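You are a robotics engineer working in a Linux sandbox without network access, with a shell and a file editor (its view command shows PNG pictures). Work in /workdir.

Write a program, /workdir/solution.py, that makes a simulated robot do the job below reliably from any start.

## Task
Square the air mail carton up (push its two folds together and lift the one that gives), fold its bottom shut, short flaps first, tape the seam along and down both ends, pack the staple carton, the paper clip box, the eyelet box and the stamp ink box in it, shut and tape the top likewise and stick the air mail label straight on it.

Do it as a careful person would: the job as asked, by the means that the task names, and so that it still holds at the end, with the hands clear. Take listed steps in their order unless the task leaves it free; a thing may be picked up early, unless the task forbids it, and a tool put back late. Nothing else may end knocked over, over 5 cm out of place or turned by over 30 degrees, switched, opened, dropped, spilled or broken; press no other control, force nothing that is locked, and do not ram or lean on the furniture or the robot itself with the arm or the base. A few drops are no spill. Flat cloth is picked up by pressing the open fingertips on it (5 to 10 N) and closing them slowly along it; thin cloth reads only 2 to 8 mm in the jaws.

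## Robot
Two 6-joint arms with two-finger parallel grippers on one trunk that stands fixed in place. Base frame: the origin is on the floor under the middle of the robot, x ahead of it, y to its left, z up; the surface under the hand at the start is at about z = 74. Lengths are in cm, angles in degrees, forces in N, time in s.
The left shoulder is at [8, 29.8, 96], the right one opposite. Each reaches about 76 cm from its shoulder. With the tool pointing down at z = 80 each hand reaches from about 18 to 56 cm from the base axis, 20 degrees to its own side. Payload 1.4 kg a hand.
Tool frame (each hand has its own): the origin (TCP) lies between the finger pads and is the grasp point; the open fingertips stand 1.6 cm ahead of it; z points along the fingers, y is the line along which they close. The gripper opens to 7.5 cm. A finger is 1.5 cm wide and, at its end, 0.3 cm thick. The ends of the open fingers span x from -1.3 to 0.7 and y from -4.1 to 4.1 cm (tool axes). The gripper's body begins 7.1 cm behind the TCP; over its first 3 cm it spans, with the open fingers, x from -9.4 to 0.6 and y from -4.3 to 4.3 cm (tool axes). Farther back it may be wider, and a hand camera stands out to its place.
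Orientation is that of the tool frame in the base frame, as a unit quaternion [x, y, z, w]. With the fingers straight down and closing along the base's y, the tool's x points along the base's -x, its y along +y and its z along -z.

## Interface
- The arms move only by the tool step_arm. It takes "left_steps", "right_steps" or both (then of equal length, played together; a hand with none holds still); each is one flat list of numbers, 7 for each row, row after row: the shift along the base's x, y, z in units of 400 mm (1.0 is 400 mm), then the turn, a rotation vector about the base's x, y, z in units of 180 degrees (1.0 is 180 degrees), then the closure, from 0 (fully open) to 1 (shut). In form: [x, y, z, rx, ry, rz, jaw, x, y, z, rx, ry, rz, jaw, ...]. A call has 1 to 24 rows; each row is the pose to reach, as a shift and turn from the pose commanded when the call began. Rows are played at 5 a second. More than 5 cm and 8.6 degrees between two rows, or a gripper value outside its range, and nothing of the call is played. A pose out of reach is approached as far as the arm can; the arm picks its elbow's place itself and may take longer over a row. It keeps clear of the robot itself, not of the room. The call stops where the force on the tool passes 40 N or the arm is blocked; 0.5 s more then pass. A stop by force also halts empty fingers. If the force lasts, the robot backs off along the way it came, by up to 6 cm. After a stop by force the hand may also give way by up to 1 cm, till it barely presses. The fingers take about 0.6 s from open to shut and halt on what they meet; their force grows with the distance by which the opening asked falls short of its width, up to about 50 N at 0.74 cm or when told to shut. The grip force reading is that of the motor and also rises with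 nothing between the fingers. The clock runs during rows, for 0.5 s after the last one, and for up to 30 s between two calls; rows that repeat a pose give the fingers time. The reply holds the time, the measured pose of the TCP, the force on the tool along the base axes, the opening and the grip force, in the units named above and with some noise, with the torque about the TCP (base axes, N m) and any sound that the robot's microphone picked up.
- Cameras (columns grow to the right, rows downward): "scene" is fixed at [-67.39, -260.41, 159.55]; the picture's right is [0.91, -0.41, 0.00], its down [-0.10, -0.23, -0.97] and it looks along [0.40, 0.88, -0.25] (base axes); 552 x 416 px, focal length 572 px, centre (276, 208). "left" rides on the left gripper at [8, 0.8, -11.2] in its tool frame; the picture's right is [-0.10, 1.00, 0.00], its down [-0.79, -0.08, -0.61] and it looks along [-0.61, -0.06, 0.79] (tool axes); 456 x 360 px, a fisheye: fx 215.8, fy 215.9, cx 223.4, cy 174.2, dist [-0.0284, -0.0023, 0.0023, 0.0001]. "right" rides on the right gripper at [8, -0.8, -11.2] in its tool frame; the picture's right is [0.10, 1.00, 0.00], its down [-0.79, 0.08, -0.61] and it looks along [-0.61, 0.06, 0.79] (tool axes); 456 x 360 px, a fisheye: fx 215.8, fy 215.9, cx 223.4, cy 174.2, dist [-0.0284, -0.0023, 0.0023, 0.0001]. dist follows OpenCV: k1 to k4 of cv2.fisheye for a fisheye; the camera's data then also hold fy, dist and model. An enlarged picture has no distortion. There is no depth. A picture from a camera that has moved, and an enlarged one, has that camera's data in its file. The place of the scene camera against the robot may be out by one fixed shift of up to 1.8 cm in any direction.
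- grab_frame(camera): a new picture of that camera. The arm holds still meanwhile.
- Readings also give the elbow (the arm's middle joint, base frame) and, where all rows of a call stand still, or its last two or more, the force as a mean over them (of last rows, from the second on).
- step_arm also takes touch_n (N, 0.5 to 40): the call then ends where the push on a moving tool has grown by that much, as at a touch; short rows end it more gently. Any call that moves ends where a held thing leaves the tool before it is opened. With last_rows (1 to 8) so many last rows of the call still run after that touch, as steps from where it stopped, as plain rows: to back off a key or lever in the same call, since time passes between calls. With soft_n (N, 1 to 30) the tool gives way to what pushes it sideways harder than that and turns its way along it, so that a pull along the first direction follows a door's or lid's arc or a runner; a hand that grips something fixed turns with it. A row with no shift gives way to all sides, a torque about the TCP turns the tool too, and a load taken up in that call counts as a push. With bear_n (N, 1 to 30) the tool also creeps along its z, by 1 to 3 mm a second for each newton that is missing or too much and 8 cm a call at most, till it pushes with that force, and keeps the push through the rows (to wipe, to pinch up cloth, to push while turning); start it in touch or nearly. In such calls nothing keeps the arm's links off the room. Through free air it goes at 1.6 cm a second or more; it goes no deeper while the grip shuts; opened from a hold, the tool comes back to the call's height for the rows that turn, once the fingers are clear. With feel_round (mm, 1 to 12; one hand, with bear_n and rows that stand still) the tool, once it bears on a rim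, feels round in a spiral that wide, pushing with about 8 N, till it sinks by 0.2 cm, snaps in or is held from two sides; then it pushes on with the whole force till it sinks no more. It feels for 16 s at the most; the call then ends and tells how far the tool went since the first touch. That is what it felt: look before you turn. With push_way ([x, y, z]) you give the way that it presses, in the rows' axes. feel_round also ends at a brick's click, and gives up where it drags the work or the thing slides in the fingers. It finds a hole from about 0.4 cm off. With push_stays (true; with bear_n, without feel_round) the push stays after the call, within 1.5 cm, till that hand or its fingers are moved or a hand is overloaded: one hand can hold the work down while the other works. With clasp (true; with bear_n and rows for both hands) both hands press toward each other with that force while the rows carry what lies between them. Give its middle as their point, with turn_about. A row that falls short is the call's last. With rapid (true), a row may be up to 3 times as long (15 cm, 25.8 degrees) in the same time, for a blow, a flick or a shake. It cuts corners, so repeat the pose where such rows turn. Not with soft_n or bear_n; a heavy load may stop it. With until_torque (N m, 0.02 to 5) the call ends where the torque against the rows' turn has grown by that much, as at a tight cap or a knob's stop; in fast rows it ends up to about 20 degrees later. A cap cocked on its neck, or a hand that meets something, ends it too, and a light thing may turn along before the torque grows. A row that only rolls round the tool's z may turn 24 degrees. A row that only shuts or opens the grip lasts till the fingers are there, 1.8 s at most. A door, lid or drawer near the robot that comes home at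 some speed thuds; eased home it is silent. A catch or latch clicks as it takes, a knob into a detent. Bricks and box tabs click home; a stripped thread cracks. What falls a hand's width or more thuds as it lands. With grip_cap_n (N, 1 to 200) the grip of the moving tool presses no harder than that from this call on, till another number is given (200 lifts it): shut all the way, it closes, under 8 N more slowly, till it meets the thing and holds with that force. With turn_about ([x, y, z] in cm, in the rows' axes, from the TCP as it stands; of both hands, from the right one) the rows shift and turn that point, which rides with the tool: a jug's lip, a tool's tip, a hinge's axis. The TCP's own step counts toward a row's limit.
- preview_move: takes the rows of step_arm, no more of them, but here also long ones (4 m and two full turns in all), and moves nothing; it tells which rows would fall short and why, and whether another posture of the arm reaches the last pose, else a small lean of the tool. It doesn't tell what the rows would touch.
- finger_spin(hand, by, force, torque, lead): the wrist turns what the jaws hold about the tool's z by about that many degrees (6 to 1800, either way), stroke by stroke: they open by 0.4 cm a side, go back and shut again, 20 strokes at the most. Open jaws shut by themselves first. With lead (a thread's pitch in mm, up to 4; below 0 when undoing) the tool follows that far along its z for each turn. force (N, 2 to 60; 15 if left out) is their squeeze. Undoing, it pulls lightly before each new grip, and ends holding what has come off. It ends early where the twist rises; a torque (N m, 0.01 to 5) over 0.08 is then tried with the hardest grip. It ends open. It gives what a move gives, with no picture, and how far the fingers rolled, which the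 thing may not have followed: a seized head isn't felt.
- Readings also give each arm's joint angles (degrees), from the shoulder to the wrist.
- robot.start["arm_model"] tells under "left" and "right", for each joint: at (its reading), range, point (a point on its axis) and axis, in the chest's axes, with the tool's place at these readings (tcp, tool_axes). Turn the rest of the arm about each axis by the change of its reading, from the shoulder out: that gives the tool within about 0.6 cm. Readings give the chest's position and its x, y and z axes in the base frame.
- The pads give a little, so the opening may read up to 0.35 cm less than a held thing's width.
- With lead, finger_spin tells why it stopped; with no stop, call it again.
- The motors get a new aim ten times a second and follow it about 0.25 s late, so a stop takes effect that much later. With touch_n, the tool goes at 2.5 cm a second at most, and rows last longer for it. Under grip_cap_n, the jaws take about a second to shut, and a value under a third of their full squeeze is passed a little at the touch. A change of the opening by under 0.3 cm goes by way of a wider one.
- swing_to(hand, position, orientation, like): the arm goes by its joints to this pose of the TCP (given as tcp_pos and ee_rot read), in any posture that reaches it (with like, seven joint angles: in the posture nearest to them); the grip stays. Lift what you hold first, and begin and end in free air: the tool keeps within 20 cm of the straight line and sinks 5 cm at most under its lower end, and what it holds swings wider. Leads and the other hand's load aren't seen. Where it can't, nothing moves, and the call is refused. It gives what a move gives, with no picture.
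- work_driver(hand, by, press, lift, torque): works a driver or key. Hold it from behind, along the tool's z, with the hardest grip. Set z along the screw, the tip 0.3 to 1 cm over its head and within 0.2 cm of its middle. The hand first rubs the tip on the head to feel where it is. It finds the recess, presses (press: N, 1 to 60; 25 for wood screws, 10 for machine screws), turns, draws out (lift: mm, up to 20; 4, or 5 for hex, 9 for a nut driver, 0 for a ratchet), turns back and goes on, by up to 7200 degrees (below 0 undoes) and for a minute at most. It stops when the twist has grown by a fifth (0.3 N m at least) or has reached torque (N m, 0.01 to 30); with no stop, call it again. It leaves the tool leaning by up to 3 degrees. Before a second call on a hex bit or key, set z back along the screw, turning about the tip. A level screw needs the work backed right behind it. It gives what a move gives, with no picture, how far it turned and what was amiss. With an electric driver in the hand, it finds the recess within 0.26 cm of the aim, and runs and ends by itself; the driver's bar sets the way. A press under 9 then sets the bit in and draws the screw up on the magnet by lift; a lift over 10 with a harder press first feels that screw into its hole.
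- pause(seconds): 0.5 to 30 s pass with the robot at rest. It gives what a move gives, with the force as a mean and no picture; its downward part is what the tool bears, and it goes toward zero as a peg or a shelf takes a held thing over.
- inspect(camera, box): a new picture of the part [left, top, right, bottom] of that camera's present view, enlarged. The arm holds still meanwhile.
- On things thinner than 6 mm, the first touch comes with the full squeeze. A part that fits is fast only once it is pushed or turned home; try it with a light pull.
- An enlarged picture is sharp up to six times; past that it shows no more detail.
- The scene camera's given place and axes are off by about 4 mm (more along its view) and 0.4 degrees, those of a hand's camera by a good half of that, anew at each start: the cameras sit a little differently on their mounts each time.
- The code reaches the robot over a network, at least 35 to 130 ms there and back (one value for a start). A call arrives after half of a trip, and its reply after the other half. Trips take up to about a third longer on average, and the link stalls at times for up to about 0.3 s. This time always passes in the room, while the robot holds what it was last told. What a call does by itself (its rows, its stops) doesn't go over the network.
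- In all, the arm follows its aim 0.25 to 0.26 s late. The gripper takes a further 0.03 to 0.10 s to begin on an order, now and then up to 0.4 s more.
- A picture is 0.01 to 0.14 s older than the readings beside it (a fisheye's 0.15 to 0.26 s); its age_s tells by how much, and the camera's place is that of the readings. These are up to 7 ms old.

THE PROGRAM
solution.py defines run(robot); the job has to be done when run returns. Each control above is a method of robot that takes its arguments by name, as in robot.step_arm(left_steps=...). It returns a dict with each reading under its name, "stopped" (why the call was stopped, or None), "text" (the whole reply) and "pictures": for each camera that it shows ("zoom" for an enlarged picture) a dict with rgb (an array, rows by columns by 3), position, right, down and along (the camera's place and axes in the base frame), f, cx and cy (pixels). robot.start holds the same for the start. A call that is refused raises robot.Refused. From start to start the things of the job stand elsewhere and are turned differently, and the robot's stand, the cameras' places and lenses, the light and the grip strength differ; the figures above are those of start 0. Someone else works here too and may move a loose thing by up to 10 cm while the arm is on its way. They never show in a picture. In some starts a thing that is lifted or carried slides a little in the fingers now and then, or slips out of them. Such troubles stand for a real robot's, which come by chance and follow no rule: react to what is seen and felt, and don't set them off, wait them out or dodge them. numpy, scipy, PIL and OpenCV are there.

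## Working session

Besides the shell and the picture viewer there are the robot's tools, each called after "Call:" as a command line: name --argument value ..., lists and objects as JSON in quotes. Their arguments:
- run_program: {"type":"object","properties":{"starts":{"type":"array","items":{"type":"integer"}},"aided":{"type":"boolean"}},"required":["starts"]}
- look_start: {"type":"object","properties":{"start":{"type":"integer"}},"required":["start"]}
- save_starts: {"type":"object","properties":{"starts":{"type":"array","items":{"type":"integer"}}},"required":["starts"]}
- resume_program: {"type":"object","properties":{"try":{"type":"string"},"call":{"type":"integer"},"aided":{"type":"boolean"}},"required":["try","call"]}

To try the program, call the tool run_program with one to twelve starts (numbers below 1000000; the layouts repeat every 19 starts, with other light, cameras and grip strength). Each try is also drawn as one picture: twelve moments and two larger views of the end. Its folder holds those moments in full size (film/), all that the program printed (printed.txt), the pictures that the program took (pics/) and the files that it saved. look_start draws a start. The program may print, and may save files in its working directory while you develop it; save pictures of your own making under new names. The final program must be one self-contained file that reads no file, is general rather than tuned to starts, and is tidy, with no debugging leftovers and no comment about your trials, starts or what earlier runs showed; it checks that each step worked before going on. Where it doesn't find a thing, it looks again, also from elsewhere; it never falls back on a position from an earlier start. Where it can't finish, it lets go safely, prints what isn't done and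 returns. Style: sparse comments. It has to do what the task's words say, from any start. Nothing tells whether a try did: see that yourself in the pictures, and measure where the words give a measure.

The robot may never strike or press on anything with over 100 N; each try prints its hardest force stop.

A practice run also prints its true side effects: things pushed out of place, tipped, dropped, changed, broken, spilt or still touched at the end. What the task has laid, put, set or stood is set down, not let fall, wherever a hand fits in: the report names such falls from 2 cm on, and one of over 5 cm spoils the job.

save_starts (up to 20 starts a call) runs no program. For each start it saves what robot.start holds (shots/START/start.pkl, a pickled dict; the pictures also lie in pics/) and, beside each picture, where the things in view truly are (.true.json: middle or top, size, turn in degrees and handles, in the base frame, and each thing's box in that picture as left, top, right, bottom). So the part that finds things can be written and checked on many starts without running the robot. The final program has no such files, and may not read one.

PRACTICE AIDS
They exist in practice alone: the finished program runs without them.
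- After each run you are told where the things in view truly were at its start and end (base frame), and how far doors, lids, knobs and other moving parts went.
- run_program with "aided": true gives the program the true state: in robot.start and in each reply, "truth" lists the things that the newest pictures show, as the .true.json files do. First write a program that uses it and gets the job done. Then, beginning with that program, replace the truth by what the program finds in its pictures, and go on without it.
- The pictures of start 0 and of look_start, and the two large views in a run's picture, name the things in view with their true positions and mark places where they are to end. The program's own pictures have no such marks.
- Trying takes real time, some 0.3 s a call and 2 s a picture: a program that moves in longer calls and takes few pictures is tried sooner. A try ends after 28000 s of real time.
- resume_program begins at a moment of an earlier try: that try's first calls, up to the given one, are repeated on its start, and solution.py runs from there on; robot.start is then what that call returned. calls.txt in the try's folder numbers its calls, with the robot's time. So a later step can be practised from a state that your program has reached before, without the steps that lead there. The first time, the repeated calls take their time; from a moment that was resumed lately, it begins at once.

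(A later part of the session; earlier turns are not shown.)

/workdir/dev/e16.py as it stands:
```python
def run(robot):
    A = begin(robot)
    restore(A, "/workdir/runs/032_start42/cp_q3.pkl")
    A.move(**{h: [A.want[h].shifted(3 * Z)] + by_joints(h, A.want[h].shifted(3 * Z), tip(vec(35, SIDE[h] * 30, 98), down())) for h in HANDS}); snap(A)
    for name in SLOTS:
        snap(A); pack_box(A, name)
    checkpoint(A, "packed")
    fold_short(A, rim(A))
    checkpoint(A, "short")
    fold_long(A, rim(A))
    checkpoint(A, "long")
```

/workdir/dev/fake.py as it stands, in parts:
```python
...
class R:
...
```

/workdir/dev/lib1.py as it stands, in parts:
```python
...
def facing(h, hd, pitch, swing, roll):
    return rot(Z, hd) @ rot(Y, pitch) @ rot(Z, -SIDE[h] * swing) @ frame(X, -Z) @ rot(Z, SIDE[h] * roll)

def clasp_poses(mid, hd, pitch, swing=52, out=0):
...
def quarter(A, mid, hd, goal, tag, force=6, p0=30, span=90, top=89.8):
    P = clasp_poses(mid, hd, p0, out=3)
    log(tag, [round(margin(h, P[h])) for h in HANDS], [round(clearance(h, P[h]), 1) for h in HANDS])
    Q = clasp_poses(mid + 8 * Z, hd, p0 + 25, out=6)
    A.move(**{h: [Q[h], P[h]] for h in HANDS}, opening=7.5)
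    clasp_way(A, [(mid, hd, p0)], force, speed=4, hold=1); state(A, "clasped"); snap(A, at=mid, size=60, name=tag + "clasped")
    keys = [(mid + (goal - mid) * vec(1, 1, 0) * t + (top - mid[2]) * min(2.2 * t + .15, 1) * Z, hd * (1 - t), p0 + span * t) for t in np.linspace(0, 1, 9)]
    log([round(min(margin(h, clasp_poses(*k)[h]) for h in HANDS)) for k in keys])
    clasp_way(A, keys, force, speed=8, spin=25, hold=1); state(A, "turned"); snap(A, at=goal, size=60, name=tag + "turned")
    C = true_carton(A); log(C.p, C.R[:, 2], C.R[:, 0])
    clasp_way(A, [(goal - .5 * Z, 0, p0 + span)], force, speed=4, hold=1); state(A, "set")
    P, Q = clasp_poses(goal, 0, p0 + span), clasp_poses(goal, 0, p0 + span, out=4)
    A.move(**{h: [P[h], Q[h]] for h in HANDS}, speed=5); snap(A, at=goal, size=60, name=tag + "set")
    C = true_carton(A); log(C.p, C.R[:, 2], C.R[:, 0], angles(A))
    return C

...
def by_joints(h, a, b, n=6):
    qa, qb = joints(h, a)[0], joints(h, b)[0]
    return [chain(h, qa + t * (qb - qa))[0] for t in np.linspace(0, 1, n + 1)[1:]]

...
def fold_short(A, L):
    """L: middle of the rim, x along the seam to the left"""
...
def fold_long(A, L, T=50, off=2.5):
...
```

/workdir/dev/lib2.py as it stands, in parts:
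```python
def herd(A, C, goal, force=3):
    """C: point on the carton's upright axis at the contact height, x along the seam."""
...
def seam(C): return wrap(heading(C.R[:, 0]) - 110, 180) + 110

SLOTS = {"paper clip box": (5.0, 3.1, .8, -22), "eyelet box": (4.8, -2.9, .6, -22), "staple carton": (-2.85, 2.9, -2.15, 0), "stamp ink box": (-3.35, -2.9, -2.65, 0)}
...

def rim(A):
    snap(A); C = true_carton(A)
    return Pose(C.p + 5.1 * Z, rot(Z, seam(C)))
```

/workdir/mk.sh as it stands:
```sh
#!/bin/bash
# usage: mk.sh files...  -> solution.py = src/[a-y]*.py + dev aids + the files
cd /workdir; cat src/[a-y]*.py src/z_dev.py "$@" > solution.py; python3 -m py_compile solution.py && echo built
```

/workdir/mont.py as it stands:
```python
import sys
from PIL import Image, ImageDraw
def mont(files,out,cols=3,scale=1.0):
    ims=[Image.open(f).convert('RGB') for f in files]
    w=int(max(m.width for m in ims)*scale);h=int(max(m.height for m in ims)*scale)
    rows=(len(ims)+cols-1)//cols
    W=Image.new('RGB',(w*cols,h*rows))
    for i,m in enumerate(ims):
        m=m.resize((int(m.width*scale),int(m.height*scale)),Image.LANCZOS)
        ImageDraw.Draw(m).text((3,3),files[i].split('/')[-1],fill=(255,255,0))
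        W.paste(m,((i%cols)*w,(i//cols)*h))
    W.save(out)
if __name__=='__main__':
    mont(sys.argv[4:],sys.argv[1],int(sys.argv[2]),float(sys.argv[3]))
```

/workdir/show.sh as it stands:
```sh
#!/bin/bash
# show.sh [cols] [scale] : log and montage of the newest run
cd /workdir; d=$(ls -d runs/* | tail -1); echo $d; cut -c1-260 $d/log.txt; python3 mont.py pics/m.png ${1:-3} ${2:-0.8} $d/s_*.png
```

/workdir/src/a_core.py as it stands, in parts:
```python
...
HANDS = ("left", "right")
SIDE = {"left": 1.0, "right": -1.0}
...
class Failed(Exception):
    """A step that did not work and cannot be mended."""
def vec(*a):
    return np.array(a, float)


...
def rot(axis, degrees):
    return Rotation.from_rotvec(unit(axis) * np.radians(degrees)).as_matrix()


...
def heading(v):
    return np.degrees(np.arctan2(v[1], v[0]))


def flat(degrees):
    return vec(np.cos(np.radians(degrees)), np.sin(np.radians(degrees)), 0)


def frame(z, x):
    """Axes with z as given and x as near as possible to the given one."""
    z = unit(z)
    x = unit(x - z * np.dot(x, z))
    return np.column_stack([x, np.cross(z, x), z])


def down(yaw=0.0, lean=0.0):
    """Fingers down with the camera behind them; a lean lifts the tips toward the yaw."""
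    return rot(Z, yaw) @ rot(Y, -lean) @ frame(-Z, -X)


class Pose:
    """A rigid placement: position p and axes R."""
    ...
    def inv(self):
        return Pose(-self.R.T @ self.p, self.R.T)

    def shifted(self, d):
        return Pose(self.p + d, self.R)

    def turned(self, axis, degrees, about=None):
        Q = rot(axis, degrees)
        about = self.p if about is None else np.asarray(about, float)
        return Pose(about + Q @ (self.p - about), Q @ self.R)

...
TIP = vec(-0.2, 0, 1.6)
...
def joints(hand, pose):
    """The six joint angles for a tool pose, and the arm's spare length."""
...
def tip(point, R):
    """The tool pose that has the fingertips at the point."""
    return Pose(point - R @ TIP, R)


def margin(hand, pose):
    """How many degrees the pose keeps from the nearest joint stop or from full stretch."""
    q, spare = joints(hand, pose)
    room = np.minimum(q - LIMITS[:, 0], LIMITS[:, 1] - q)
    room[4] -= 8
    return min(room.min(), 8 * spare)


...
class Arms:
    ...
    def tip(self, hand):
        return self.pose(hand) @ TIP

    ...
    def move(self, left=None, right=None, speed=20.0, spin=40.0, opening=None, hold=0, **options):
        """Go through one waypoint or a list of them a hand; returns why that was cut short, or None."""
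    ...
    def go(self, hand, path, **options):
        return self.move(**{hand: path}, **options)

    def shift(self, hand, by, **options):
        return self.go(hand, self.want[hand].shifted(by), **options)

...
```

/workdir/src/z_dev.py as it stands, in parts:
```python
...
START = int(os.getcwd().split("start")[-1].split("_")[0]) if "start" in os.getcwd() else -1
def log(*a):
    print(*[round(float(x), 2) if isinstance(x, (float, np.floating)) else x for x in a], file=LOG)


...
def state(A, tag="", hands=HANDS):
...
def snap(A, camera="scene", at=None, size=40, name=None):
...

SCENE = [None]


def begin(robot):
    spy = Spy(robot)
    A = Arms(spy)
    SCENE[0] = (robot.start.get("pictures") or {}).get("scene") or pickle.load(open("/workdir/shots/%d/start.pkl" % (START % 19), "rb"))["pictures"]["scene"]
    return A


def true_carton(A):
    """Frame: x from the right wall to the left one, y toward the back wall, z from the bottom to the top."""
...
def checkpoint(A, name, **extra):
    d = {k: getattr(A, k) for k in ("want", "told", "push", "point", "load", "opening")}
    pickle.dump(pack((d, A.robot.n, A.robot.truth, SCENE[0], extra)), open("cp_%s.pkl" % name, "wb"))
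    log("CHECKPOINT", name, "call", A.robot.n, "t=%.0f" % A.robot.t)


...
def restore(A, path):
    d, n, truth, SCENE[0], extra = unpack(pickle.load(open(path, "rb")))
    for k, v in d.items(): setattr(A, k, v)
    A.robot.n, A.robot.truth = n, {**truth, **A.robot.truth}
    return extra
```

View /workdir/pics/m.png

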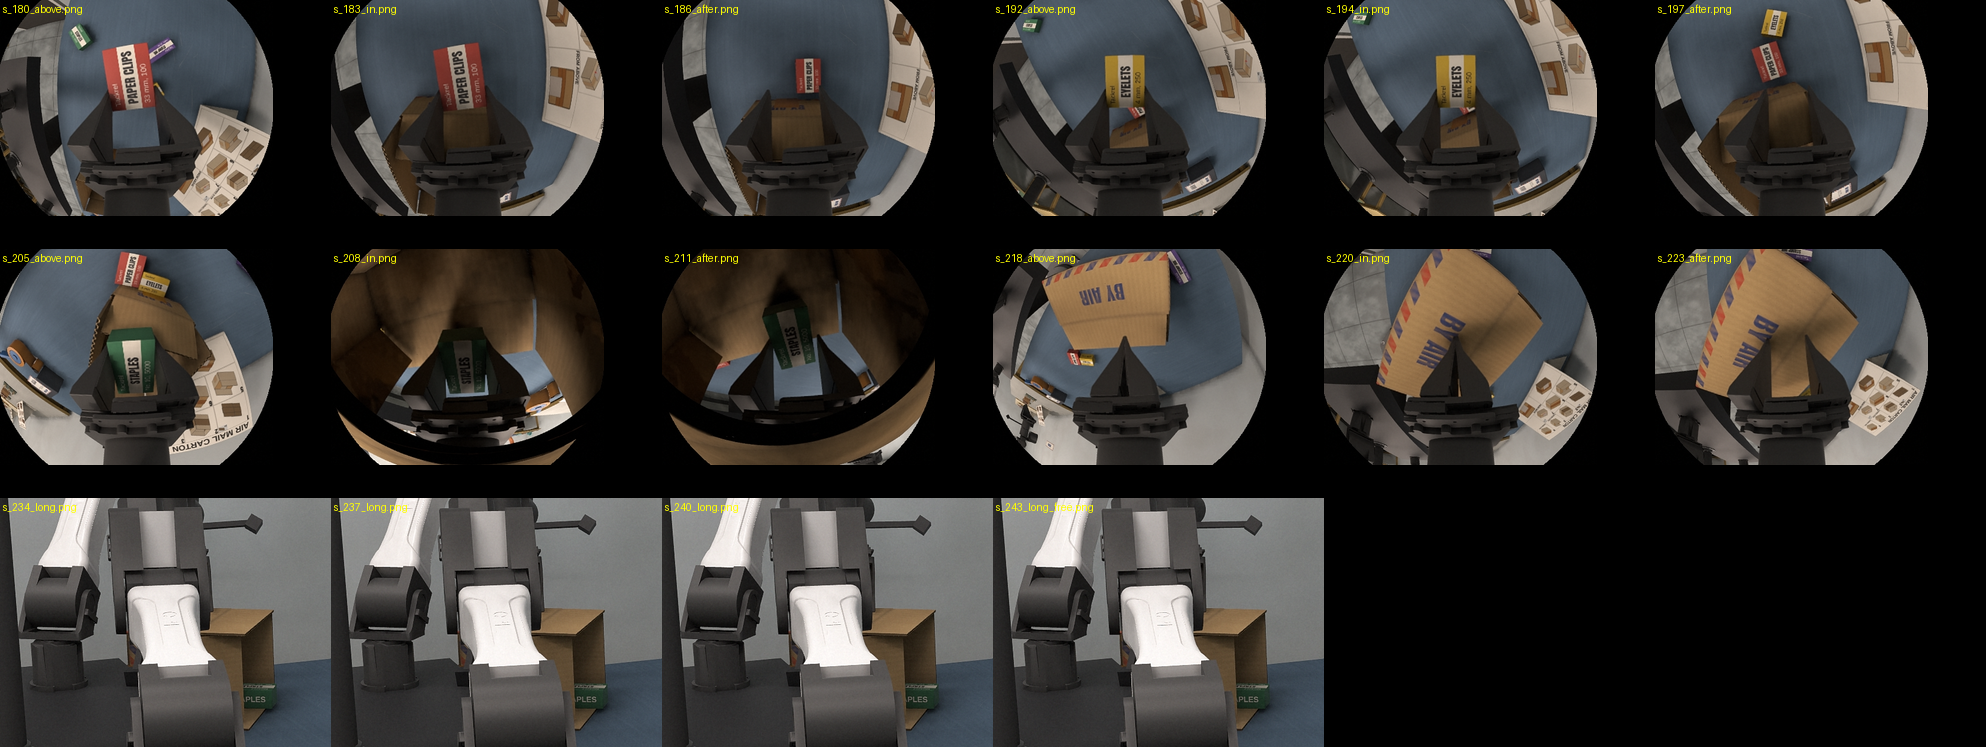

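```bash
cd /workdir
cat > dev/pack_search.py <<'EOF'
exec(open('/workdir/src/a_core.py').read())
for c,hd in (((41,2),90),((44,2),90),((38,6),90),((41,6),90),((36,2),90),((41,8),105),((40,12),100),((45,10),100)):
    L=Pose((*c,74.8),rot(Z,hd))
    def at(y,z,tilt,lean=0): return Pose(L@(0,y,z),L.R@rot(X,tilt*np.sign(y))@rot(Z,180))@tip(vec(0,0,.7),down(0,lean))
    print(c,hd,[round(margin('left',P)) for P in (at(0,21,0),at(0,21,0,15),at(0,13,0),at(0,7,0),at(2.9,4,12),at(2.9,0,12),at(-2.9,4,12),at(-2.9,0,12))])
print('pick upright, best of 2 yaws, worst over box yaw')
for y in (10,20,30,40,50,60):
    print(y,[round(min(max(min(margin('left',tip(vec(x,y,z),down(a+k))) for z in (74.7,84)) for k in (0,180)) for a in range(0,180,15))) for x in (22,26,30,35,40,45,50,55,60)])
EOF
python3 dev/pack_search.py
```

```text
(41, 2) 90 [-18, 7, 9, 21, 14, 20, 41, 47]
(44, 2) 90 [-23, -2, -1, 15, 5, 12, 36, 43]
(38, 6) 90 [0, 15, 19, 31, 25, 31, 49, 56]
(41, 6) 90 [-6, 11, 15, 27, 20, 26, 46, 53]
(36, 2) 90 [-3, 15, 17, 29, 23, 30, 46, 53]
(41, 8) 105 [-5, 16, 16, 28, 23, 29, 44, 51]
(40, 12) 100 [3, 16, 21, 33, 27, 34, 51, 58]
(45, 10) 100 [-17, 9, 12, 24, 16, 23, 43, 49]
pick upright, best of 2 yaws, worst over box yaw
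10 [39, 36, 37, 32, 26, 17, -8, -41, -56]
20 [22, 30, 40, 37, 32, 25, 14, -19, -57]
30 [15, 24, 34, 36, 34, 27, 17, -11, -50]
40 [22, 30, 40, 37, 32, 25, 14, -19, -57]
50 [39, 36, 37, 32, 26, 17, -8, -41, -56]
60 [34, 31, 28, 22, 13, -12, -44, -60, -78]
```

```bash
cd /workdir && python3 - <<'EOF'
s=open('dev/lib2.py').read()
a=s.index('SLOTS ='); b=s.index('def rim(')
s=s[:a]+'''SLOTS = {"staple carton": (2.9, 0), "stamp ink box": (-3.1, 0), "paper clip box": (2.9, 3.0), "eyelet box": (-3.1, 3.4)}

def pack_box(A, name):
    y, z0 = SLOTS[name]
    t = A.robot.truth[name]; l, w, hgt = t["size"]
    grip = tip(vec(0, 0, .7), down(0, 0))
    B = max((Pose((*t["centre"][:2], 74), rot(Z, t["yaw"] + k)) for k in (0, 180)), key=lambda B: min(margin("left", B @ grip), margin("left", (B @ grip).shifted(10 * Z))))
    H = B @ grip; log(name, t["size"], round(margin("left", H)))
    A.go("left", by_joints("left", A.want["left"], H.shifted(7 * Z)), opening=7.5)
    A.go("left", H, speed=10, hold=1); A.grip("left", 0, grip_cap_n=20); state(A, "gripped", ["left"])
    A.load["left"] = (1 * Z, TIP)
    C = true_carton(A); L = Pose((*C.p[:2], 74.8), rot(Z, seam(C)))
    def at(y, z, tilt): return Pose(L @ (-.3, y, z), L.R @ rot(X, tilt * np.sign(y)) @ rot(Z, 180)) @ grip
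    high = at(0, 20.5, 0).turned(Y, -15); mid = at(0, 13, 0)
    log([round(margin("left", P)) for P in (high, mid, at(0, 6, 0), at(y, .5, 12))])
    A.go("left", [H.shifted(4 * Z)] + by_joints("left", H.shifted(4 * Z), high.shifted(20 * Y - 3 * X)) + [high], hold=1); snap(A, "left", name="above")
    A.go("left", [mid, at(0, z0 + 6, 0), at(y, z0 + 4, 12), at(y, z0 + .4, 12)], speed=8, hold=1); state(A, "down", ["left"]); snap(A, "left", name="in")
    log(A.robot.truth[name]["centre"], L @ (-.3, y, z0 + hgt / 2))
    A.load["left"] = (0 * Z, TIP)
    A.grip("left", w + .7, grip_cap_n=200)
    A.go("left", [at(y * .9, z0 + 3.5, 12), at(0, z0 + 7, 0), mid, high], speed=10); snap(A, "left", name="after")
    C2 = true_carton(A); t = A.robot.truth[name]; log("box", L.inv() @ t["centre"], t["yaw"], t.get("tilt"), "carton", C2.p - C.p, seam(C2) - seam(C))
    A.go("left", high.shifted(20 * Y - 3 * X))

'''+s[b:]
open('dev/lib2.py','w').write(s)
s=open('src/z_dev.py').read()
s=s.replace('''            return r
        return call''','''            if STRICT[0] and (r.get("stopped") and "as much as was asked" not in r["stopped"] or "out of reach" in r["text"]):
                raise Failed("stop")
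            return r
        return call''').replace("SCENE = [None]","SCENE = [None]\nSTRICT = [True]")
open('src/z_dev.py','w').write(s)
s=open('dev/e16.py').read()
s=s.replace('''    for name in SLOTS:''','''    C = true_carton(A)
    herd(A, Pose(C.p + 3.5 * Z, rot(Z, seam(C))), Pose((39, 6, 82.8), rot(Z, 90)))
    A.move(**{h: [A.want[h].shifted(5 * Z)] + by_joints(h, A.want[h].shifted(5 * Z), tip(vec(35, SIDE[h] * 30, 96), down())) for h in HANDS})
    for name in SLOTS:''')
open('dev/e16.py','w').write(s)
EOF
./mk.sh dev/lib1.py dev/lib2.py dev/e16.py; python3 dev/fake.py 42 2>&1 | tail -3
```

```text
built
ok
```

Call:
resume_program --try "032_start42" --call 172 --aided true

```text
start 42: the program crashed; ended at 409 s after 23 calls; force stops 0; side effects: none; picture: runs/034_start42/film.png
truly, at the start (base frame, cm): staple carton middle [28.8, 49.4, 75.5], turned -51.0 degrees; air mail carton inside top [35.5, 17.0, 81.3], turned -90.0 degrees; paper clip box middle [38.0, 52.9, 75.2], turned 113.0 degrees; eyelet box middle [51.8, 34.5, 75.4], turned 41.0 degrees; stamp ink box middle [52.1, 46.6, 75.7], turned -137.0 degrees; air mail label middle [53.5, -35.0, 81.5], turned -90.0 degrees; air mail carton back bottom flap middle [31.4, 3.0, 75.1], turned to 0.0 degrees (shut 90.0, open 0.0); air mail carton right bottom flap middle [31.8, -0.5, 74.4], turned to -0.0 degrees (shut 90.0, open 0.0); air mail carton back wall middle [40.0, 3.0, 75.1], turned to 178.0 degrees (shut 90.0, open 0.0); air mail carton left bottom flap middle [31.8, 20.5, 74.8], turned to 0.0 degrees (shut 90.0, open 0.0); air mail carton right wall middle [40.0, -0.5, 74.4], turned to 2.0 degrees (shut 90.0, open 0.0); air mail carton left wall middle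 [40.0, 20.5, 74.8], turned to 2.0 degrees (shut 90.0, open 0.0); air mail carton front bottom flap middle [31.4, 17.0, 74.2], turned to 0.0 degrees (shut 90.0, open 0.0); air mail carton left top flap middle [48.2, 20.5, 74.8], turned to 0.0 degrees (shut 90.0, open 0.0); air mail carton back top flap middle [48.6, 3.0, 75.1], turned to 0.0 degrees (shut 90.0, open 0.0); blue tape gun middle [39.9, -21.6, 76.9], turned 10.0 degrees
truly, at the end (base frame, cm): air mail carton middle [47.0, 5.8, 79.2], turned -95.0 degrees; staple carton middle [38.0, 4.8, 76.1], turned 85.0 degrees; air mail carton inside top [39.9, 6.5, 74.8], turned -95.0 degrees; paper clip box middle [38.0, 52.9, 75.2], turned 113.0 degrees; eyelet box middle [51.8, 34.5, 75.4], turned 41.0 degrees; air mail label middle [52.8, -36.2, 81.5], turned -83.0 degrees; blue tape gun middle [35.3, -38.7, 76.9], turned 53.0 degrees; air mail carton right top flap middle [38.9, -4.4, 87.5], turned to 1.3 degrees (shut 90.0, open 0.0); label feeder middle [55.4, -35.9, 77.7], turned -83.0 degrees; air mail carton left wall middle [40.9, 16.8, 79.2], turned to 87.4 degrees (shut 90.0, open 0.0); air mail carton left top flap middle [40.8, 16.7, 87.5], turned to 1.3 degrees (shut 90.0, open 0.0); air mail carton right wall middle [38.8, -4.5, 79.2], turned to 87.4 degrees (shut 90.0, open 0.0); air mail carton left bottom flap middle [40.7, 13.2, 74.7], turned to 92.9 degrees (shut 90.0, open 0.0); air mail carton right bottom flap middle [39.0, -0.9, 74.6], turned to 89.9 degrees (shut 90.0, open 0.0); air mail carton back top flap middle [32.7, 6.5, 87.9], turned to 0.1 degrees (shut 90.0, open 0.0); air mail carton front top flap middle [47.1, 5.8, 87.9], turned to -0.7 degrees (shut 90.0, open 0.0)
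truly, parts that move: air mail carton back bottom flap turns from 90 (shut) to 0 (open) degrees: 0 at the start, 0 to 90 on the way, 90 at the end; air mail carton right bottom flap turns from 90 (shut) to 0 (open) degrees: -0 at the start, -0 to 89.9 on the way, 89.9 at the end; air mail carton back wall turns from 90 (shut) to 0 (open) degrees: 178 at the start, 92.6 to 178 on the way, 92.6 at the end; air mail carton left bottom flap turns from 90 (shut) to 0 (open) degrees: 0 at the start, 0 to 93.2 on the way, 92.9 at the end; air mail carton right wall turns from 90 (shut) to 0 (open) degrees: 2 at the start, 2 to 87.4 on the way, 87.4 at the end; air mail carton left wall turns from 90 (shut) to 0 (open) degrees: 2 at the start, 2 to 87.4 on the way, 87.4 at the end; air mail carton front bottom flap turns from 90 (shut) to 0 (open) degrees: 0 at the start, 0 to 90.2 on the way, 90.2 at the end; air mail carton left top flap turns from 90 (shut) to 0 (open) degrees: 0 at the start, 0 to 4.7 on the way, 1.3 at the end
Traceback (most recent call last):
  File "solution.py", line 653, in run
    snap(A); pack_box(A, name)
             ~~~~~~~~^^^^^^^^^
  File "solution.py", line 626, in pack_box
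    A.go("left", by_joints("left", A.want["left"], H.shifted(7 * Z)), opening=7.5)
    ~~~~^^^^^^^^^^^^^^^^^^^^^^^^^^^^^^^^^^^^^^^^^^^^^^^^^^^^^^^^^^^^^^^^^^^^^^^^^^
  File "solution.py", line 259, in go
    return self.move(**{hand: path}, **options)
           ~~~~~~~~~^^^^^^^^^^^^^^^^^^^^^^^^^^^
  File "solution.py", line 231, in move
    why = self._play(rows, options)
  File "solution.py", line 243, in _play
    self.last = self.robot.step_arm(**steps, **options)
                ~~~~~~~~~~~~~~~~~~~^^^^^^^^^^^^^^^^^^^^
  File "solution.py", line 309, in call
    raise Failed("stop")
<run_path>.Failed: stop
```

```bash
cd /workdir && ./show.sh 6 0.6
```

```text
runs/034_start42
[[39, 54], [39, 54], [39, 54], [39, 55], [38, 55], [38, 55], [37, 55]]
[176] herd | l (41.7 13.4 83.3) e(0.2 0.0 0.8) F(0 3 1) w7.5 | r (40.2 -8.0 82.5) e(-0.6 0.8 -0.3) F(-1 -4 1) w0.0  bb=90 fb=90 lb=93 lt=4 lw=87 rb=90 rt=9
[177] herded | l (39.4 16.6 83.0) e(0.4 -0.5 0.4) F(2 2 0) w7.5 | r (38.4 -4.6 82.5) e(-0.5 0.4 -0.3) F(-2 -5 0) w0.0  bb=90 fb=90 lb=93 lt=5 lw=87 rb=90 rt=12
[39.62  6.2  79.26] 85.52 goal [39.   6.  82.8] 90.0
staple carton [7.5, 4.5, 3.0] 37
[184] gripped | l (28.9 49.6 75.2) e(0.1 0.2 0.5) F(0 0 1) w4.5  bb=90 fb=90 lb=93 lw=87 rb=90
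[20, 17, 31, 27]
   [188 step_arm] the left forearm leant on something, up to 4 N
[188] down | l (37.8 5.1 77.6) e(0.9 -1.0 1.7) r(-1 -3 1) F(-2 2 0) w4.5  bb=90 fb=90 lb=93 lw=87 rb=90
[38.2, 4.5, 78.1] [36.71  6.15 76.3 ]
   [190 step_arm] the left forearm leant on something, up to 5 N
   [191 step_arm] the left forearm leant on something, up to 4 N
box [-1.54  1.5   1.3 ] 85.0 3 carton [ 0.24 -0.05 -0.  ] 0.22
stamp ink box [8.5, 3.4, 3.4] 4
   [195 step_arm] left hand out of reach, approached as far as the arm can: row 19 (row 19: joint 4 at its end (1 is at the shoulder); short by 0.3 cm and 4.0 degrees)
```

View /workdir/pics/m.png

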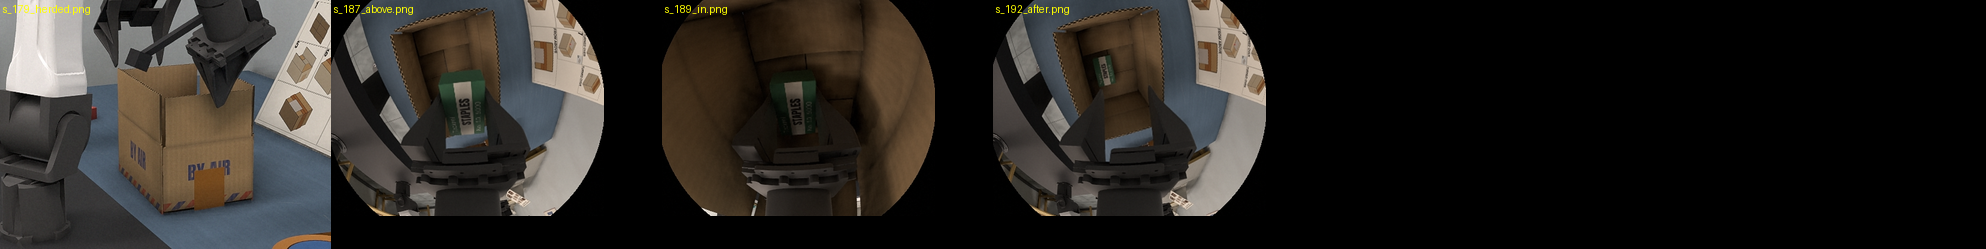

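```bash
cd /workdir
python3 - <<'EOF'
s=open('dev/lib2.py').read()
s=s.replace('''SLOTS = {"staple carton": (2.9, 0), "stamp ink box": (-3.1, 0), "paper clip box": (2.9, 3.0), "eyelet box": (-3.1, 3.4)}''',
'''SLOTS = {"staple carton": (1.6, 0, 0, 1.3), "stamp ink box": (-3.9, 0, -16, 1.0), "paper clip box": (1.6, 3.0, 3, .5), "eyelet box": (-3.9, 3.4, -16, .6)}

def shift_box(A, name, spot):
    t = A.robot.truth[name]; l, w, hgt = t["size"]
    c = vec(*t["centre"][:2], 74)
    def grip(k, lean): return tip(vec(0, 0, .6), down(k, lean))
    k, lean = max(((k, lean) for k in (0, 180) for lean in (0, 15, 30)), key=lambda o: min(30 - .1 * o[1], *[margin("left", Pose(c + z * Z, rot(Z, t["yaw"])) @ grip(*o)) for z in (0, 7)]))
    H = Pose(c, rot(Z, t["yaw"])) @ grip(k, lean); G = Pose(spot, np.eye(3)) @ grip(0, lean)
    log(name, k, lean, margin("left", H), margin("left", G))
    A.go("left", by_joints("left", A.want["left"], H.shifted(7 * Z)), opening=7.5)
    A.go("left", H, speed=10, hold=1); A.grip("left", 0, grip_cap_n=20); state(A, "gripped", ["left"])
    A.go("left", [H.shifted(7 * Z), G.shifted(7 * Z)]); A.go("left", G, speed=8, hold=1); A.grip("left", 7.5, grip_cap_n=200); A.shift("left", 8 * Z); snap(A, "left")''')
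s=s.replace("y, z0 = SLOTS[name]","y, z0, tilt, up = SLOTS[name]").replace("grip = tip(vec(0, 0, .7), down(0, 0))","grip = tip(vec(0, 0, up), down(0, 0))")
s=s.replace("rot(X, tilt * np.sign(y))","rot(X, tilt)").replace("at(y, .5, 12)","at(y, .5, tilt)").replace("at(y, z0 + 4, 12), at(y, z0 + .4, 12)","at(y, z0 + 4, tilt), at(y, z0 + .4, tilt)").replace("z0 + 3.5, 12)","z0 + 3.5, tilt)")
s=s.replace("Pose(L @ (-.3, y, z)","Pose(L @ (0, y, z)")
open('dev/lib2.py','w').write(s)
EOF
cat > dev/e17.py <<'EOF'
def true_label(A):
    t = A.robot.truth["air mail label"]
    return Pose(vec(*t["centre"]), rot(Z, t["yaw"] + 90))

def label_test(A):
    k = START // 19
    S = true_label(A); log(A.robot.truth["air mail label"])
    pitch, skew = [(20, 0), (20, -30), (8, 0)][k % 3]
    def grip(roll): return Pose((-4.0, 0, 0), rot(Z, skew) @ rot(Y, pitch) @ frame(X, -Z) @ rot(Z, roll)) @ Pose((0, 0, -1.6))
    G = max((grip(r) for r in (-90, 90)), key=lambda g: margin("right", S @ g)); H = S @ G
    back = H.shifted(-5 * flat(heading(H.R[:, 2])))
    log("margins", margin("right", H), margin("right", back), joints("right", H)[0])
    A.go("right", by_joints("right", A.want["right"], back.shifted(9 * Z)) + [back], opening=3, hold=1); snap(A, "right", name="a")
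    A.go("right", H, speed=5, hold=1); state(A, "at", ["right"]); snap(A, at=S.p, size=30, name="b")
    A.grip("right", 0); state(A, "pinch", ["right"]); snap(A, at=S.p, size=30, name="c")
    A.go("right", H.shifted(-3 * S.R[:, 0] + 1.5 * Z), speed=3, hold=1); state(A, "pull", ["right"]); snap(A, at=S.p, size=30, name="d")
    A.go("right", H.shifted(-5 * S.R[:, 0] + 9 * Z), speed=6, hold=1); state(A, "up", ["right"]); snap(A, at=S.p + 5 * Z, size=30, name="e"); snap(A, "right", name="f")
    log(A.robot.truth["air mail label"], A.robot.truth.get("label feeder"))
    checkpoint(A, "label", G=G)

def run(robot):
    A = begin(robot)
    if robot.start["time_s"] < 1: return label_test(A)
    restore(A, "/workdir/runs/032_start42/cp_q3.pkl")
    A.move(**{h: [A.want[h].shifted(3 * Z)] + by_joints(h, A.want[h].shifted(3 * Z), tip(vec(35, SIDE[h] * 30, 98), down())) for h in HANDS}); snap(A)
    for name in SLOTS:
        snap(A)
        if A.robot.truth[name]["centre"][0] > 48: shift_box(A, name, vec(37, 32, 74))
        snap(A); pack_box(A, name)
    checkpoint(A, "packed")
    fold_short(A, rim(A))
    checkpoint(A, "short")
    fold_long(A, rim(A))
    checkpoint(A, "long")
EOF
sed -i 's/high = at(0, 20.5, 0).turned(Y, -15)/high = at(0, 20, 0).turned(Y, -18)/' dev/lib2.py
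./mk.sh dev/lib1.py dev/lib2.py dev/e17.py; for s in 4 23 42; do python3 dev/fake.py $s 3000 2>&1 | grep -E "margins|Error"; done
```

```text
built
margins 8.53 -1.74 [-19.62  42.1  148.5  -79.47 108.39  83.05]
margins 23.47 21.18 [ 13.44  41.84 139.31 -64.53  49.75 -72.05]
margins -17.78 -30.82 [ -20.27   58.15  146.15 -105.78  110.07   87.06]
```

Call:
resume_program --try "032_start42" --call 172 --aided true

```text
start 42: the program ran to its end; ended at 540 s after 92 calls; force stops 0; side effects: none; picture: runs/035_start42/film.png
truly, at the start (base frame, cm): staple carton middle [28.8, 49.4, 75.5], turned -51.0 degrees; air mail carton inside top [35.5, 17.0, 81.3], turned -90.0 degrees; paper clip box middle [38.0, 52.9, 75.2], turned 113.0 degrees; eyelet box middle [51.8, 34.5, 75.4], turned 41.0 degrees; stamp ink box middle [52.1, 46.6, 75.7], turned -137.0 degrees; air mail label middle [53.5, -35.0, 81.5], turned -90.0 degrees; air mail carton back bottom flap middle [31.4, 3.0, 75.1], turned to 0.0 degrees (shut 90.0, open 0.0); air mail carton right bottom flap middle [31.8, -0.5, 74.4], turned to -0.0 degrees (shut 90.0, open 0.0); air mail carton back wall middle [40.0, 3.0, 75.1], turned to 178.0 degrees (shut 90.0, open 0.0); air mail carton left bottom flap middle [31.8, 20.5, 74.8], turned to 0.0 degrees (shut 90.0, open 0.0); air mail carton right wall middle [40.0, -0.5, 74.4], turned to 2.0 degrees (shut 90.0, open 0.0); air mail carton left wall middle [40.0, 20.5, 74.8], turned to 2.0 degrees (shut 90.0, open 0.0); air mail carton front bottom flap middle [31.4, 17.0, 74.2], turned to 0.0 degrees (shut 90.0, open 0.0); air mail carton left top flap middle [48.2, 20.5, 74.8], turned to 0.0 degrees (shut 90.0, open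 0.0); air mail carton back top flap middle [48.6, 3.0, 75.1], turned to 0.0 degrees (shut 90.0, open 0.0); blue tape gun middle [39.9, -21.6, 76.9], turned 10.0 degrees
truly, at the end (base frame, cm): air mail carton middle [47.8, 1.3, 79.2], turned -101.0 degrees; staple carton middle [39.2, 2.5, 76.0], turned 82.0 degrees; air mail carton inside top [40.7, 2.7, 74.8], turned -101.0 degrees; paper clip box middle [38.7, 2.4, 78.7], turned -101.0 degrees; eyelet box middle [45.0, 2.2, 79.3], turned -102.0 degrees; stamp ink box middle [44.5, 2.7, 76.3], turned 80.0 degrees; air mail label middle [52.8, -36.2, 81.5], turned -83.0 degrees; air mail carton back top flap middle [36.3, 2.9, 86.5], turned to 52.5 degrees (shut 90.0, open 0.0); air mail carton front top flap middle [45.0, 1.9, 86.5], turned to 52.8 degrees (shut 90.0, open 0.0); air mail carton left top flap middle [42.1, 9.3, 83.9], turned to 89.8 degrees (shut 90.0, open 0.0); air mail carton right top flap middle [39.2, -4.6, 83.8], turned to 91.5 degrees (shut 90.0, open 0.0); air mail carton back wall middle [33.5, 3.4, 79.2], turned to 92.6 degrees (shut 90.0, open 0.0); air mail carton left wall middle [42.6, 12.9, 79.2], turned to 87.4 degrees (shut 90.0, open 0.0); air mail carton right wall middle [38.7, -8.1, 79.2], turned to 87.4 degrees (shut 90.0, open 0.0); air mail carton back bottom flap middle [37.0, 2.7, 74.2], turned to 90.0 degrees (shut 90.0, open 0.0); air mail carton front bottom flap middle [44.2, 2.0, 74.2], turned to 90.0 degrees (shut 90.0, open 0.0)
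truly, parts that move: air mail carton back bottom flap turns from 90 (shut) to 0 (open) degrees: 0 at the start, 0 to 90.1 on the way, 90 at the end; air mail carton right bottom flap turns from 90 (shut) to 0 (open) degrees: -0 at the start, -0 to 89.9 on the way, 89.8 at the end; air mail carton back wall turns from 90 (shut) to 0 (open) degrees: 178 at the start, 92.6 to 178 on the way, 92.6 at the end; air mail carton left bottom flap turns from 90 (shut) to 0 (open) degrees: 0 at the start, 0 to 93.2 on the way, 89.7 at the end; air mail carton right wall turns from 90 (shut) to 0 (open) degrees: 2 at the start, 2 to 87.4 on the way, 87.4 at the end; air mail carton left wall turns from 90 (shut) to 0 (open) degrees: 2 at the start, 2 to 87.4 on the way, 87.4 at the end; air mail carton front bottom flap turns from 90 (shut) to 0 (open) degrees: 0 at the start, 0 to 90.2 on the way, 90 at the end; air mail carton left top flap turns from 90 (shut) to 0 (open) degrees: 0 at the start, -0.8 to 148.8 on the way, 89.8 at the end
```

```bash
cd /workdir && ./show.sh 6 0.6
```

```text
runs/035_start42
staple carton [7.5, 4.5, 3.0] 37
[179] gripped | l (29.0 49.5 75.8) e(0.2 0.1 0.5) F(-0 -0 0) w4.5  bb=90 fb=90 lb=93 lw=87 rb=90
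[17, 8, 23, 35]
[183] down | l (39.9 2.4 77.4) e(0.4 0.1 0.9) F(-0 -1 -0) w4.5  bb=90 fb=90 lb=93 lw=87 rb=90
[40.4, 2.1, 77.1] [39.48  2.03 76.3 ]
box [-0.12  0.98  1.3 ] 89.0 3 carton [ 0.09  0.03 -0.  ] 0.09
stamp ink box 180 15 50.27 43.9
[192] gripped | l (52.1 46.5 75.2) e(-0.0 -0.1 0.6) F(-1 -0 1) w3.3  bb=90 fb=90 lb=93 lw=87 rb=90
stamp ink box [8.5, 3.4, 3.4] 54
[201] gripped | l (37.6 32.1 75.4) e(0.2 -0.1 0.4) F(-0 0 0) w3.3  bb=90 fb=90 lb=93 lw=87 rb=90
[18, 8, 23, 51]
[204] down | l (45.0 1.9 77.3) e(0.2 -0.3 1.1) F(-1 0 0) w3.3  bb=90 fb=90 lb=92 lw=87 rb=90
[45.4, 3.1, 77.1] [45.06  1.86 76.5 ]
box [ 1.14 -3.89  1.5 ] 89.0 3 carton [0.08 0.03 0.02] 0.1
paper clip box [7.0, 5.0, 2.4] 46
[215] gripped | l (37.9 53.1 75.0) e(-0.1 0.2 0.5) F(-0 -1 1) w5.0  bb=90 fb=90 lb=90 lw=87 rb=90
[19, 10, 24, 31]
[219] down | l (39.9 2.2 79.8) e(0.2 -0.2 1.1) F(-0 -0 1) w4.9  bb=90 fb=90 lb=90 lw=87 rb=90
[40.2, 1.9, 80.0] [39.59  2.04 79.  ]
box [-0.32  1.09  4.  ] -93.0 3 carton [0.06 0.02 0.01] 0.14
eyelet box 0 15 54.03 43.9
[228] gripped | l (52.0 34.5 75.3) e(0.2 -0.0 0.7) F(-0 -0 1) w4.0  bb=90 fb=90 lb=90 lw=87 rb=90
eyelet box [5.5, 4.0, 2.8] 55
[237] gripped | l (37.1 32.2 75.1) e(0.0 -0.1 0.5) F(-0 -0 1) w4.0  bb=90 fb=90 lb=90 lw=87 rb=90
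[19, 9, 24, 52]
[240] down | l (45.3 1.9 80.5) e(0.3 -0.2 1.3) F(0 -0 0) w4.0  bb=90 fb=90 lb=90 lw=87 rb=90
[45.7, 2.9, 80.3] [45.17  1.86 79.6 ]
box [ 0.67 -4.7   4.6 ] -94.0 3 carton [0.42 0.07 0.01] -0.4
CHECKPOINT packed call 245 t=492
[248] short | l (42.3 9.2 80.7) e(0.2 -0.5 0.9) F(-0 -3 2) w0.0 | r (41.0 -4.2 80.0) e(-0.4 0.7 0.1) F(0 2 1) w0.0  bb=90 fb=90 lb=90 lt=147 lw=87 rb=90 rt=150
[251] free | l (41.8 8.4 96.4) e(-0.2 -0.3 -0.1) F(2 -1 1) w0.0 | r (41.1 -3.6 95.7) e(-0.3 0.4 -0.8) F(2 0 0) w0.0  bb=90 fb=90 lb=90 lt=90 lw=87 rb=90 rt=92
CHECKPOINT short call 251 t=517
[[25, 45], [29, 46], [36, 55], [26, 19]]
[254] long 20 | l (32.9 1.4 88.0) e(0.2 0.5 -0.1) F(-6 1 3) w0.0 | r (45.2 6.0 89.4) e(-0.9 0.9 -0.3) F(6 2 4) w0.0  bb=90 bt=21 fb=90 ft=47 lb=90 lt=90 lw=87 rb=90 rt=92
[256] long 35 | l (34.1 1.4 87.5) e(-0.1 0.5 -0.2) F(-7 2 4) w0.0 | r (43.6 6.0 87.8) e(-1.0 0.8 -1.0) r(0 3 2) F(5 -1 5) w0.0  bb=90 bt=34 fb=90 ft=69 lb=90 lt=90 lw=87 rb=90 rt=92
[257] long 50 | l (34.7 1.3 86.7) e(-0.5 0.5 -0.3) F(-5 1 5) w0.0 | r (43.9 5.7 87.4) e(0.3 0.5 -0.2) F(6 -1 7) w0.0  bb=90 bt=51 fb=90 ft=70 lb=90 lt=90 lw=87 rb=90 rt=92
[259] long 70 | l (34.8 1.1 85.9) e(-1.1 0.4 -0.4) r(1 3 -0) F(-3 -0 5) w0.0 | r (44.2 5.2 86.9) e(1.5 -0.0 1.4) r(0 -3 -1) F(2 -4 10) w0.0  bb=90 bt=72 fb=90 ft=73 lb=90 lt=90 lw=87 rb=90 rt=92
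[260] long 88 | l (35.0 1.0 85.1) e(-1.4 0.3 0.3) r(1 4 0) F(-4 0 7) w0.0 | r (44.1 5.2 85.8) e(1.5 -0.1 2.3) r(0 -4 -2) F(-3 -7 17) w0.0  bb=90 bt=90 fb=90 ft=90 lb=90 lt=90 lw=87 rb=90 rt=92
[264] free | l (33.4 1.0 92.5) e(-0.3 0.2 -0.2) F(0 1 -2) w0.0 | r (44.7 5.6 92.6) e(-0.4 0.5 -1.6) F(-2 -0 -1) w0.0  bb=90 bt=52 fb=90 ft=53 lb=90 lt=90 lw=87 rb=90 rt=92
CHECKPOINT long call 264 t=540
```

View /workdir/pics/m.png

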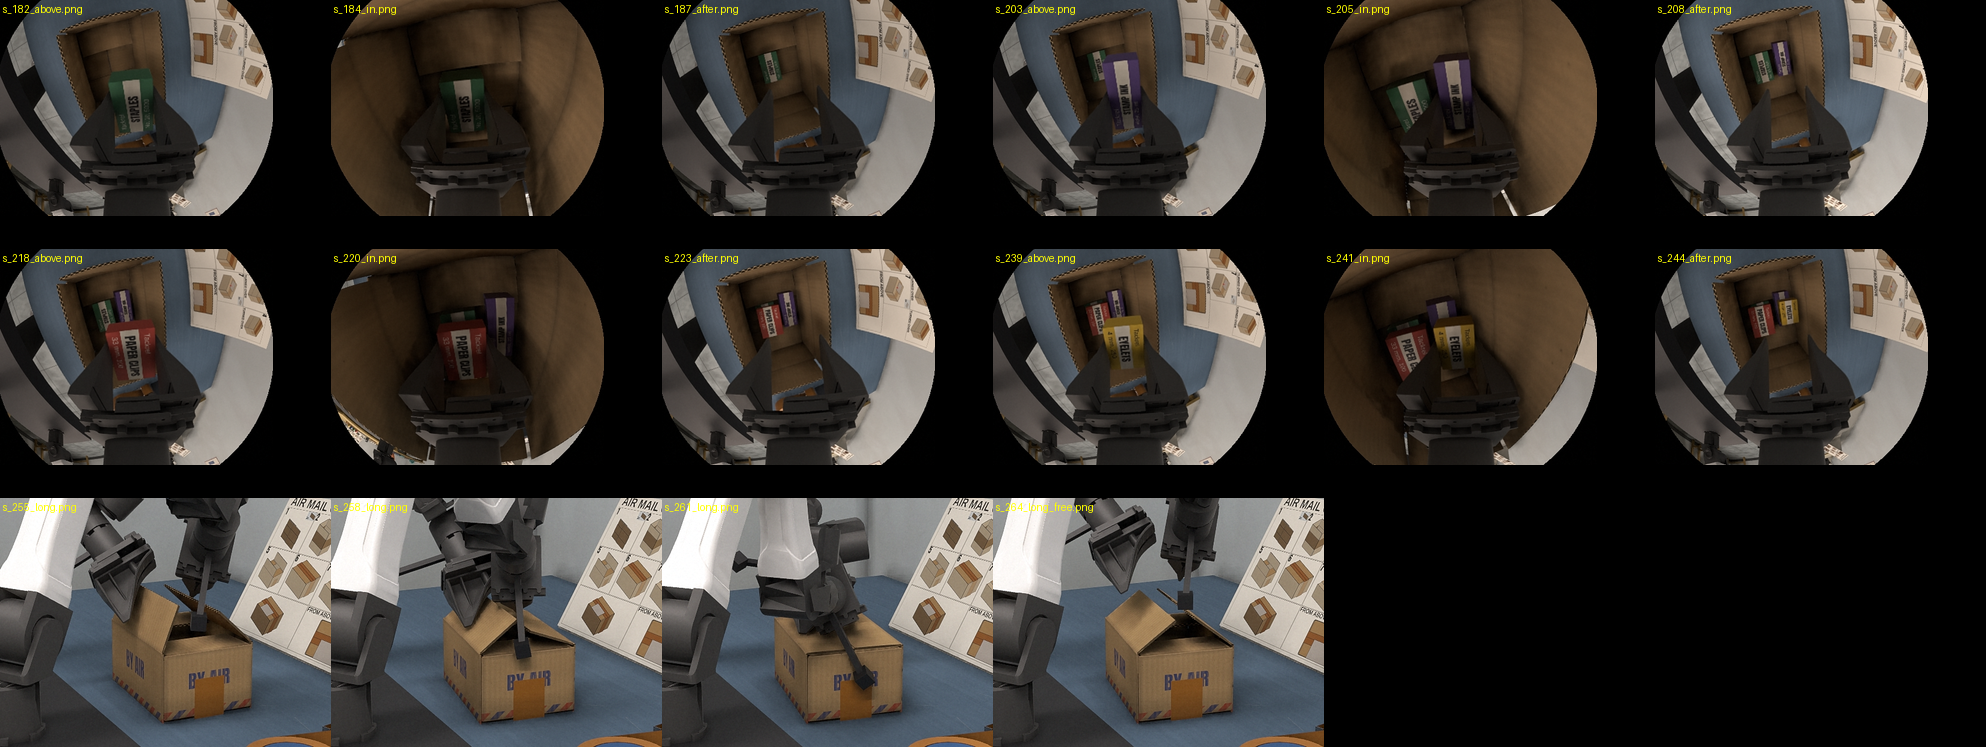

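```bash
cd /workdir
sed -i 's/\[(20, 0), (20, -30), (8, 0)\]/[(32, 0), (20, -30), (8, 0)]/' dev/e17.py; ./mk.sh dev/lib1.py dev/lib2.py dev/e17.py
```

```text
built
```

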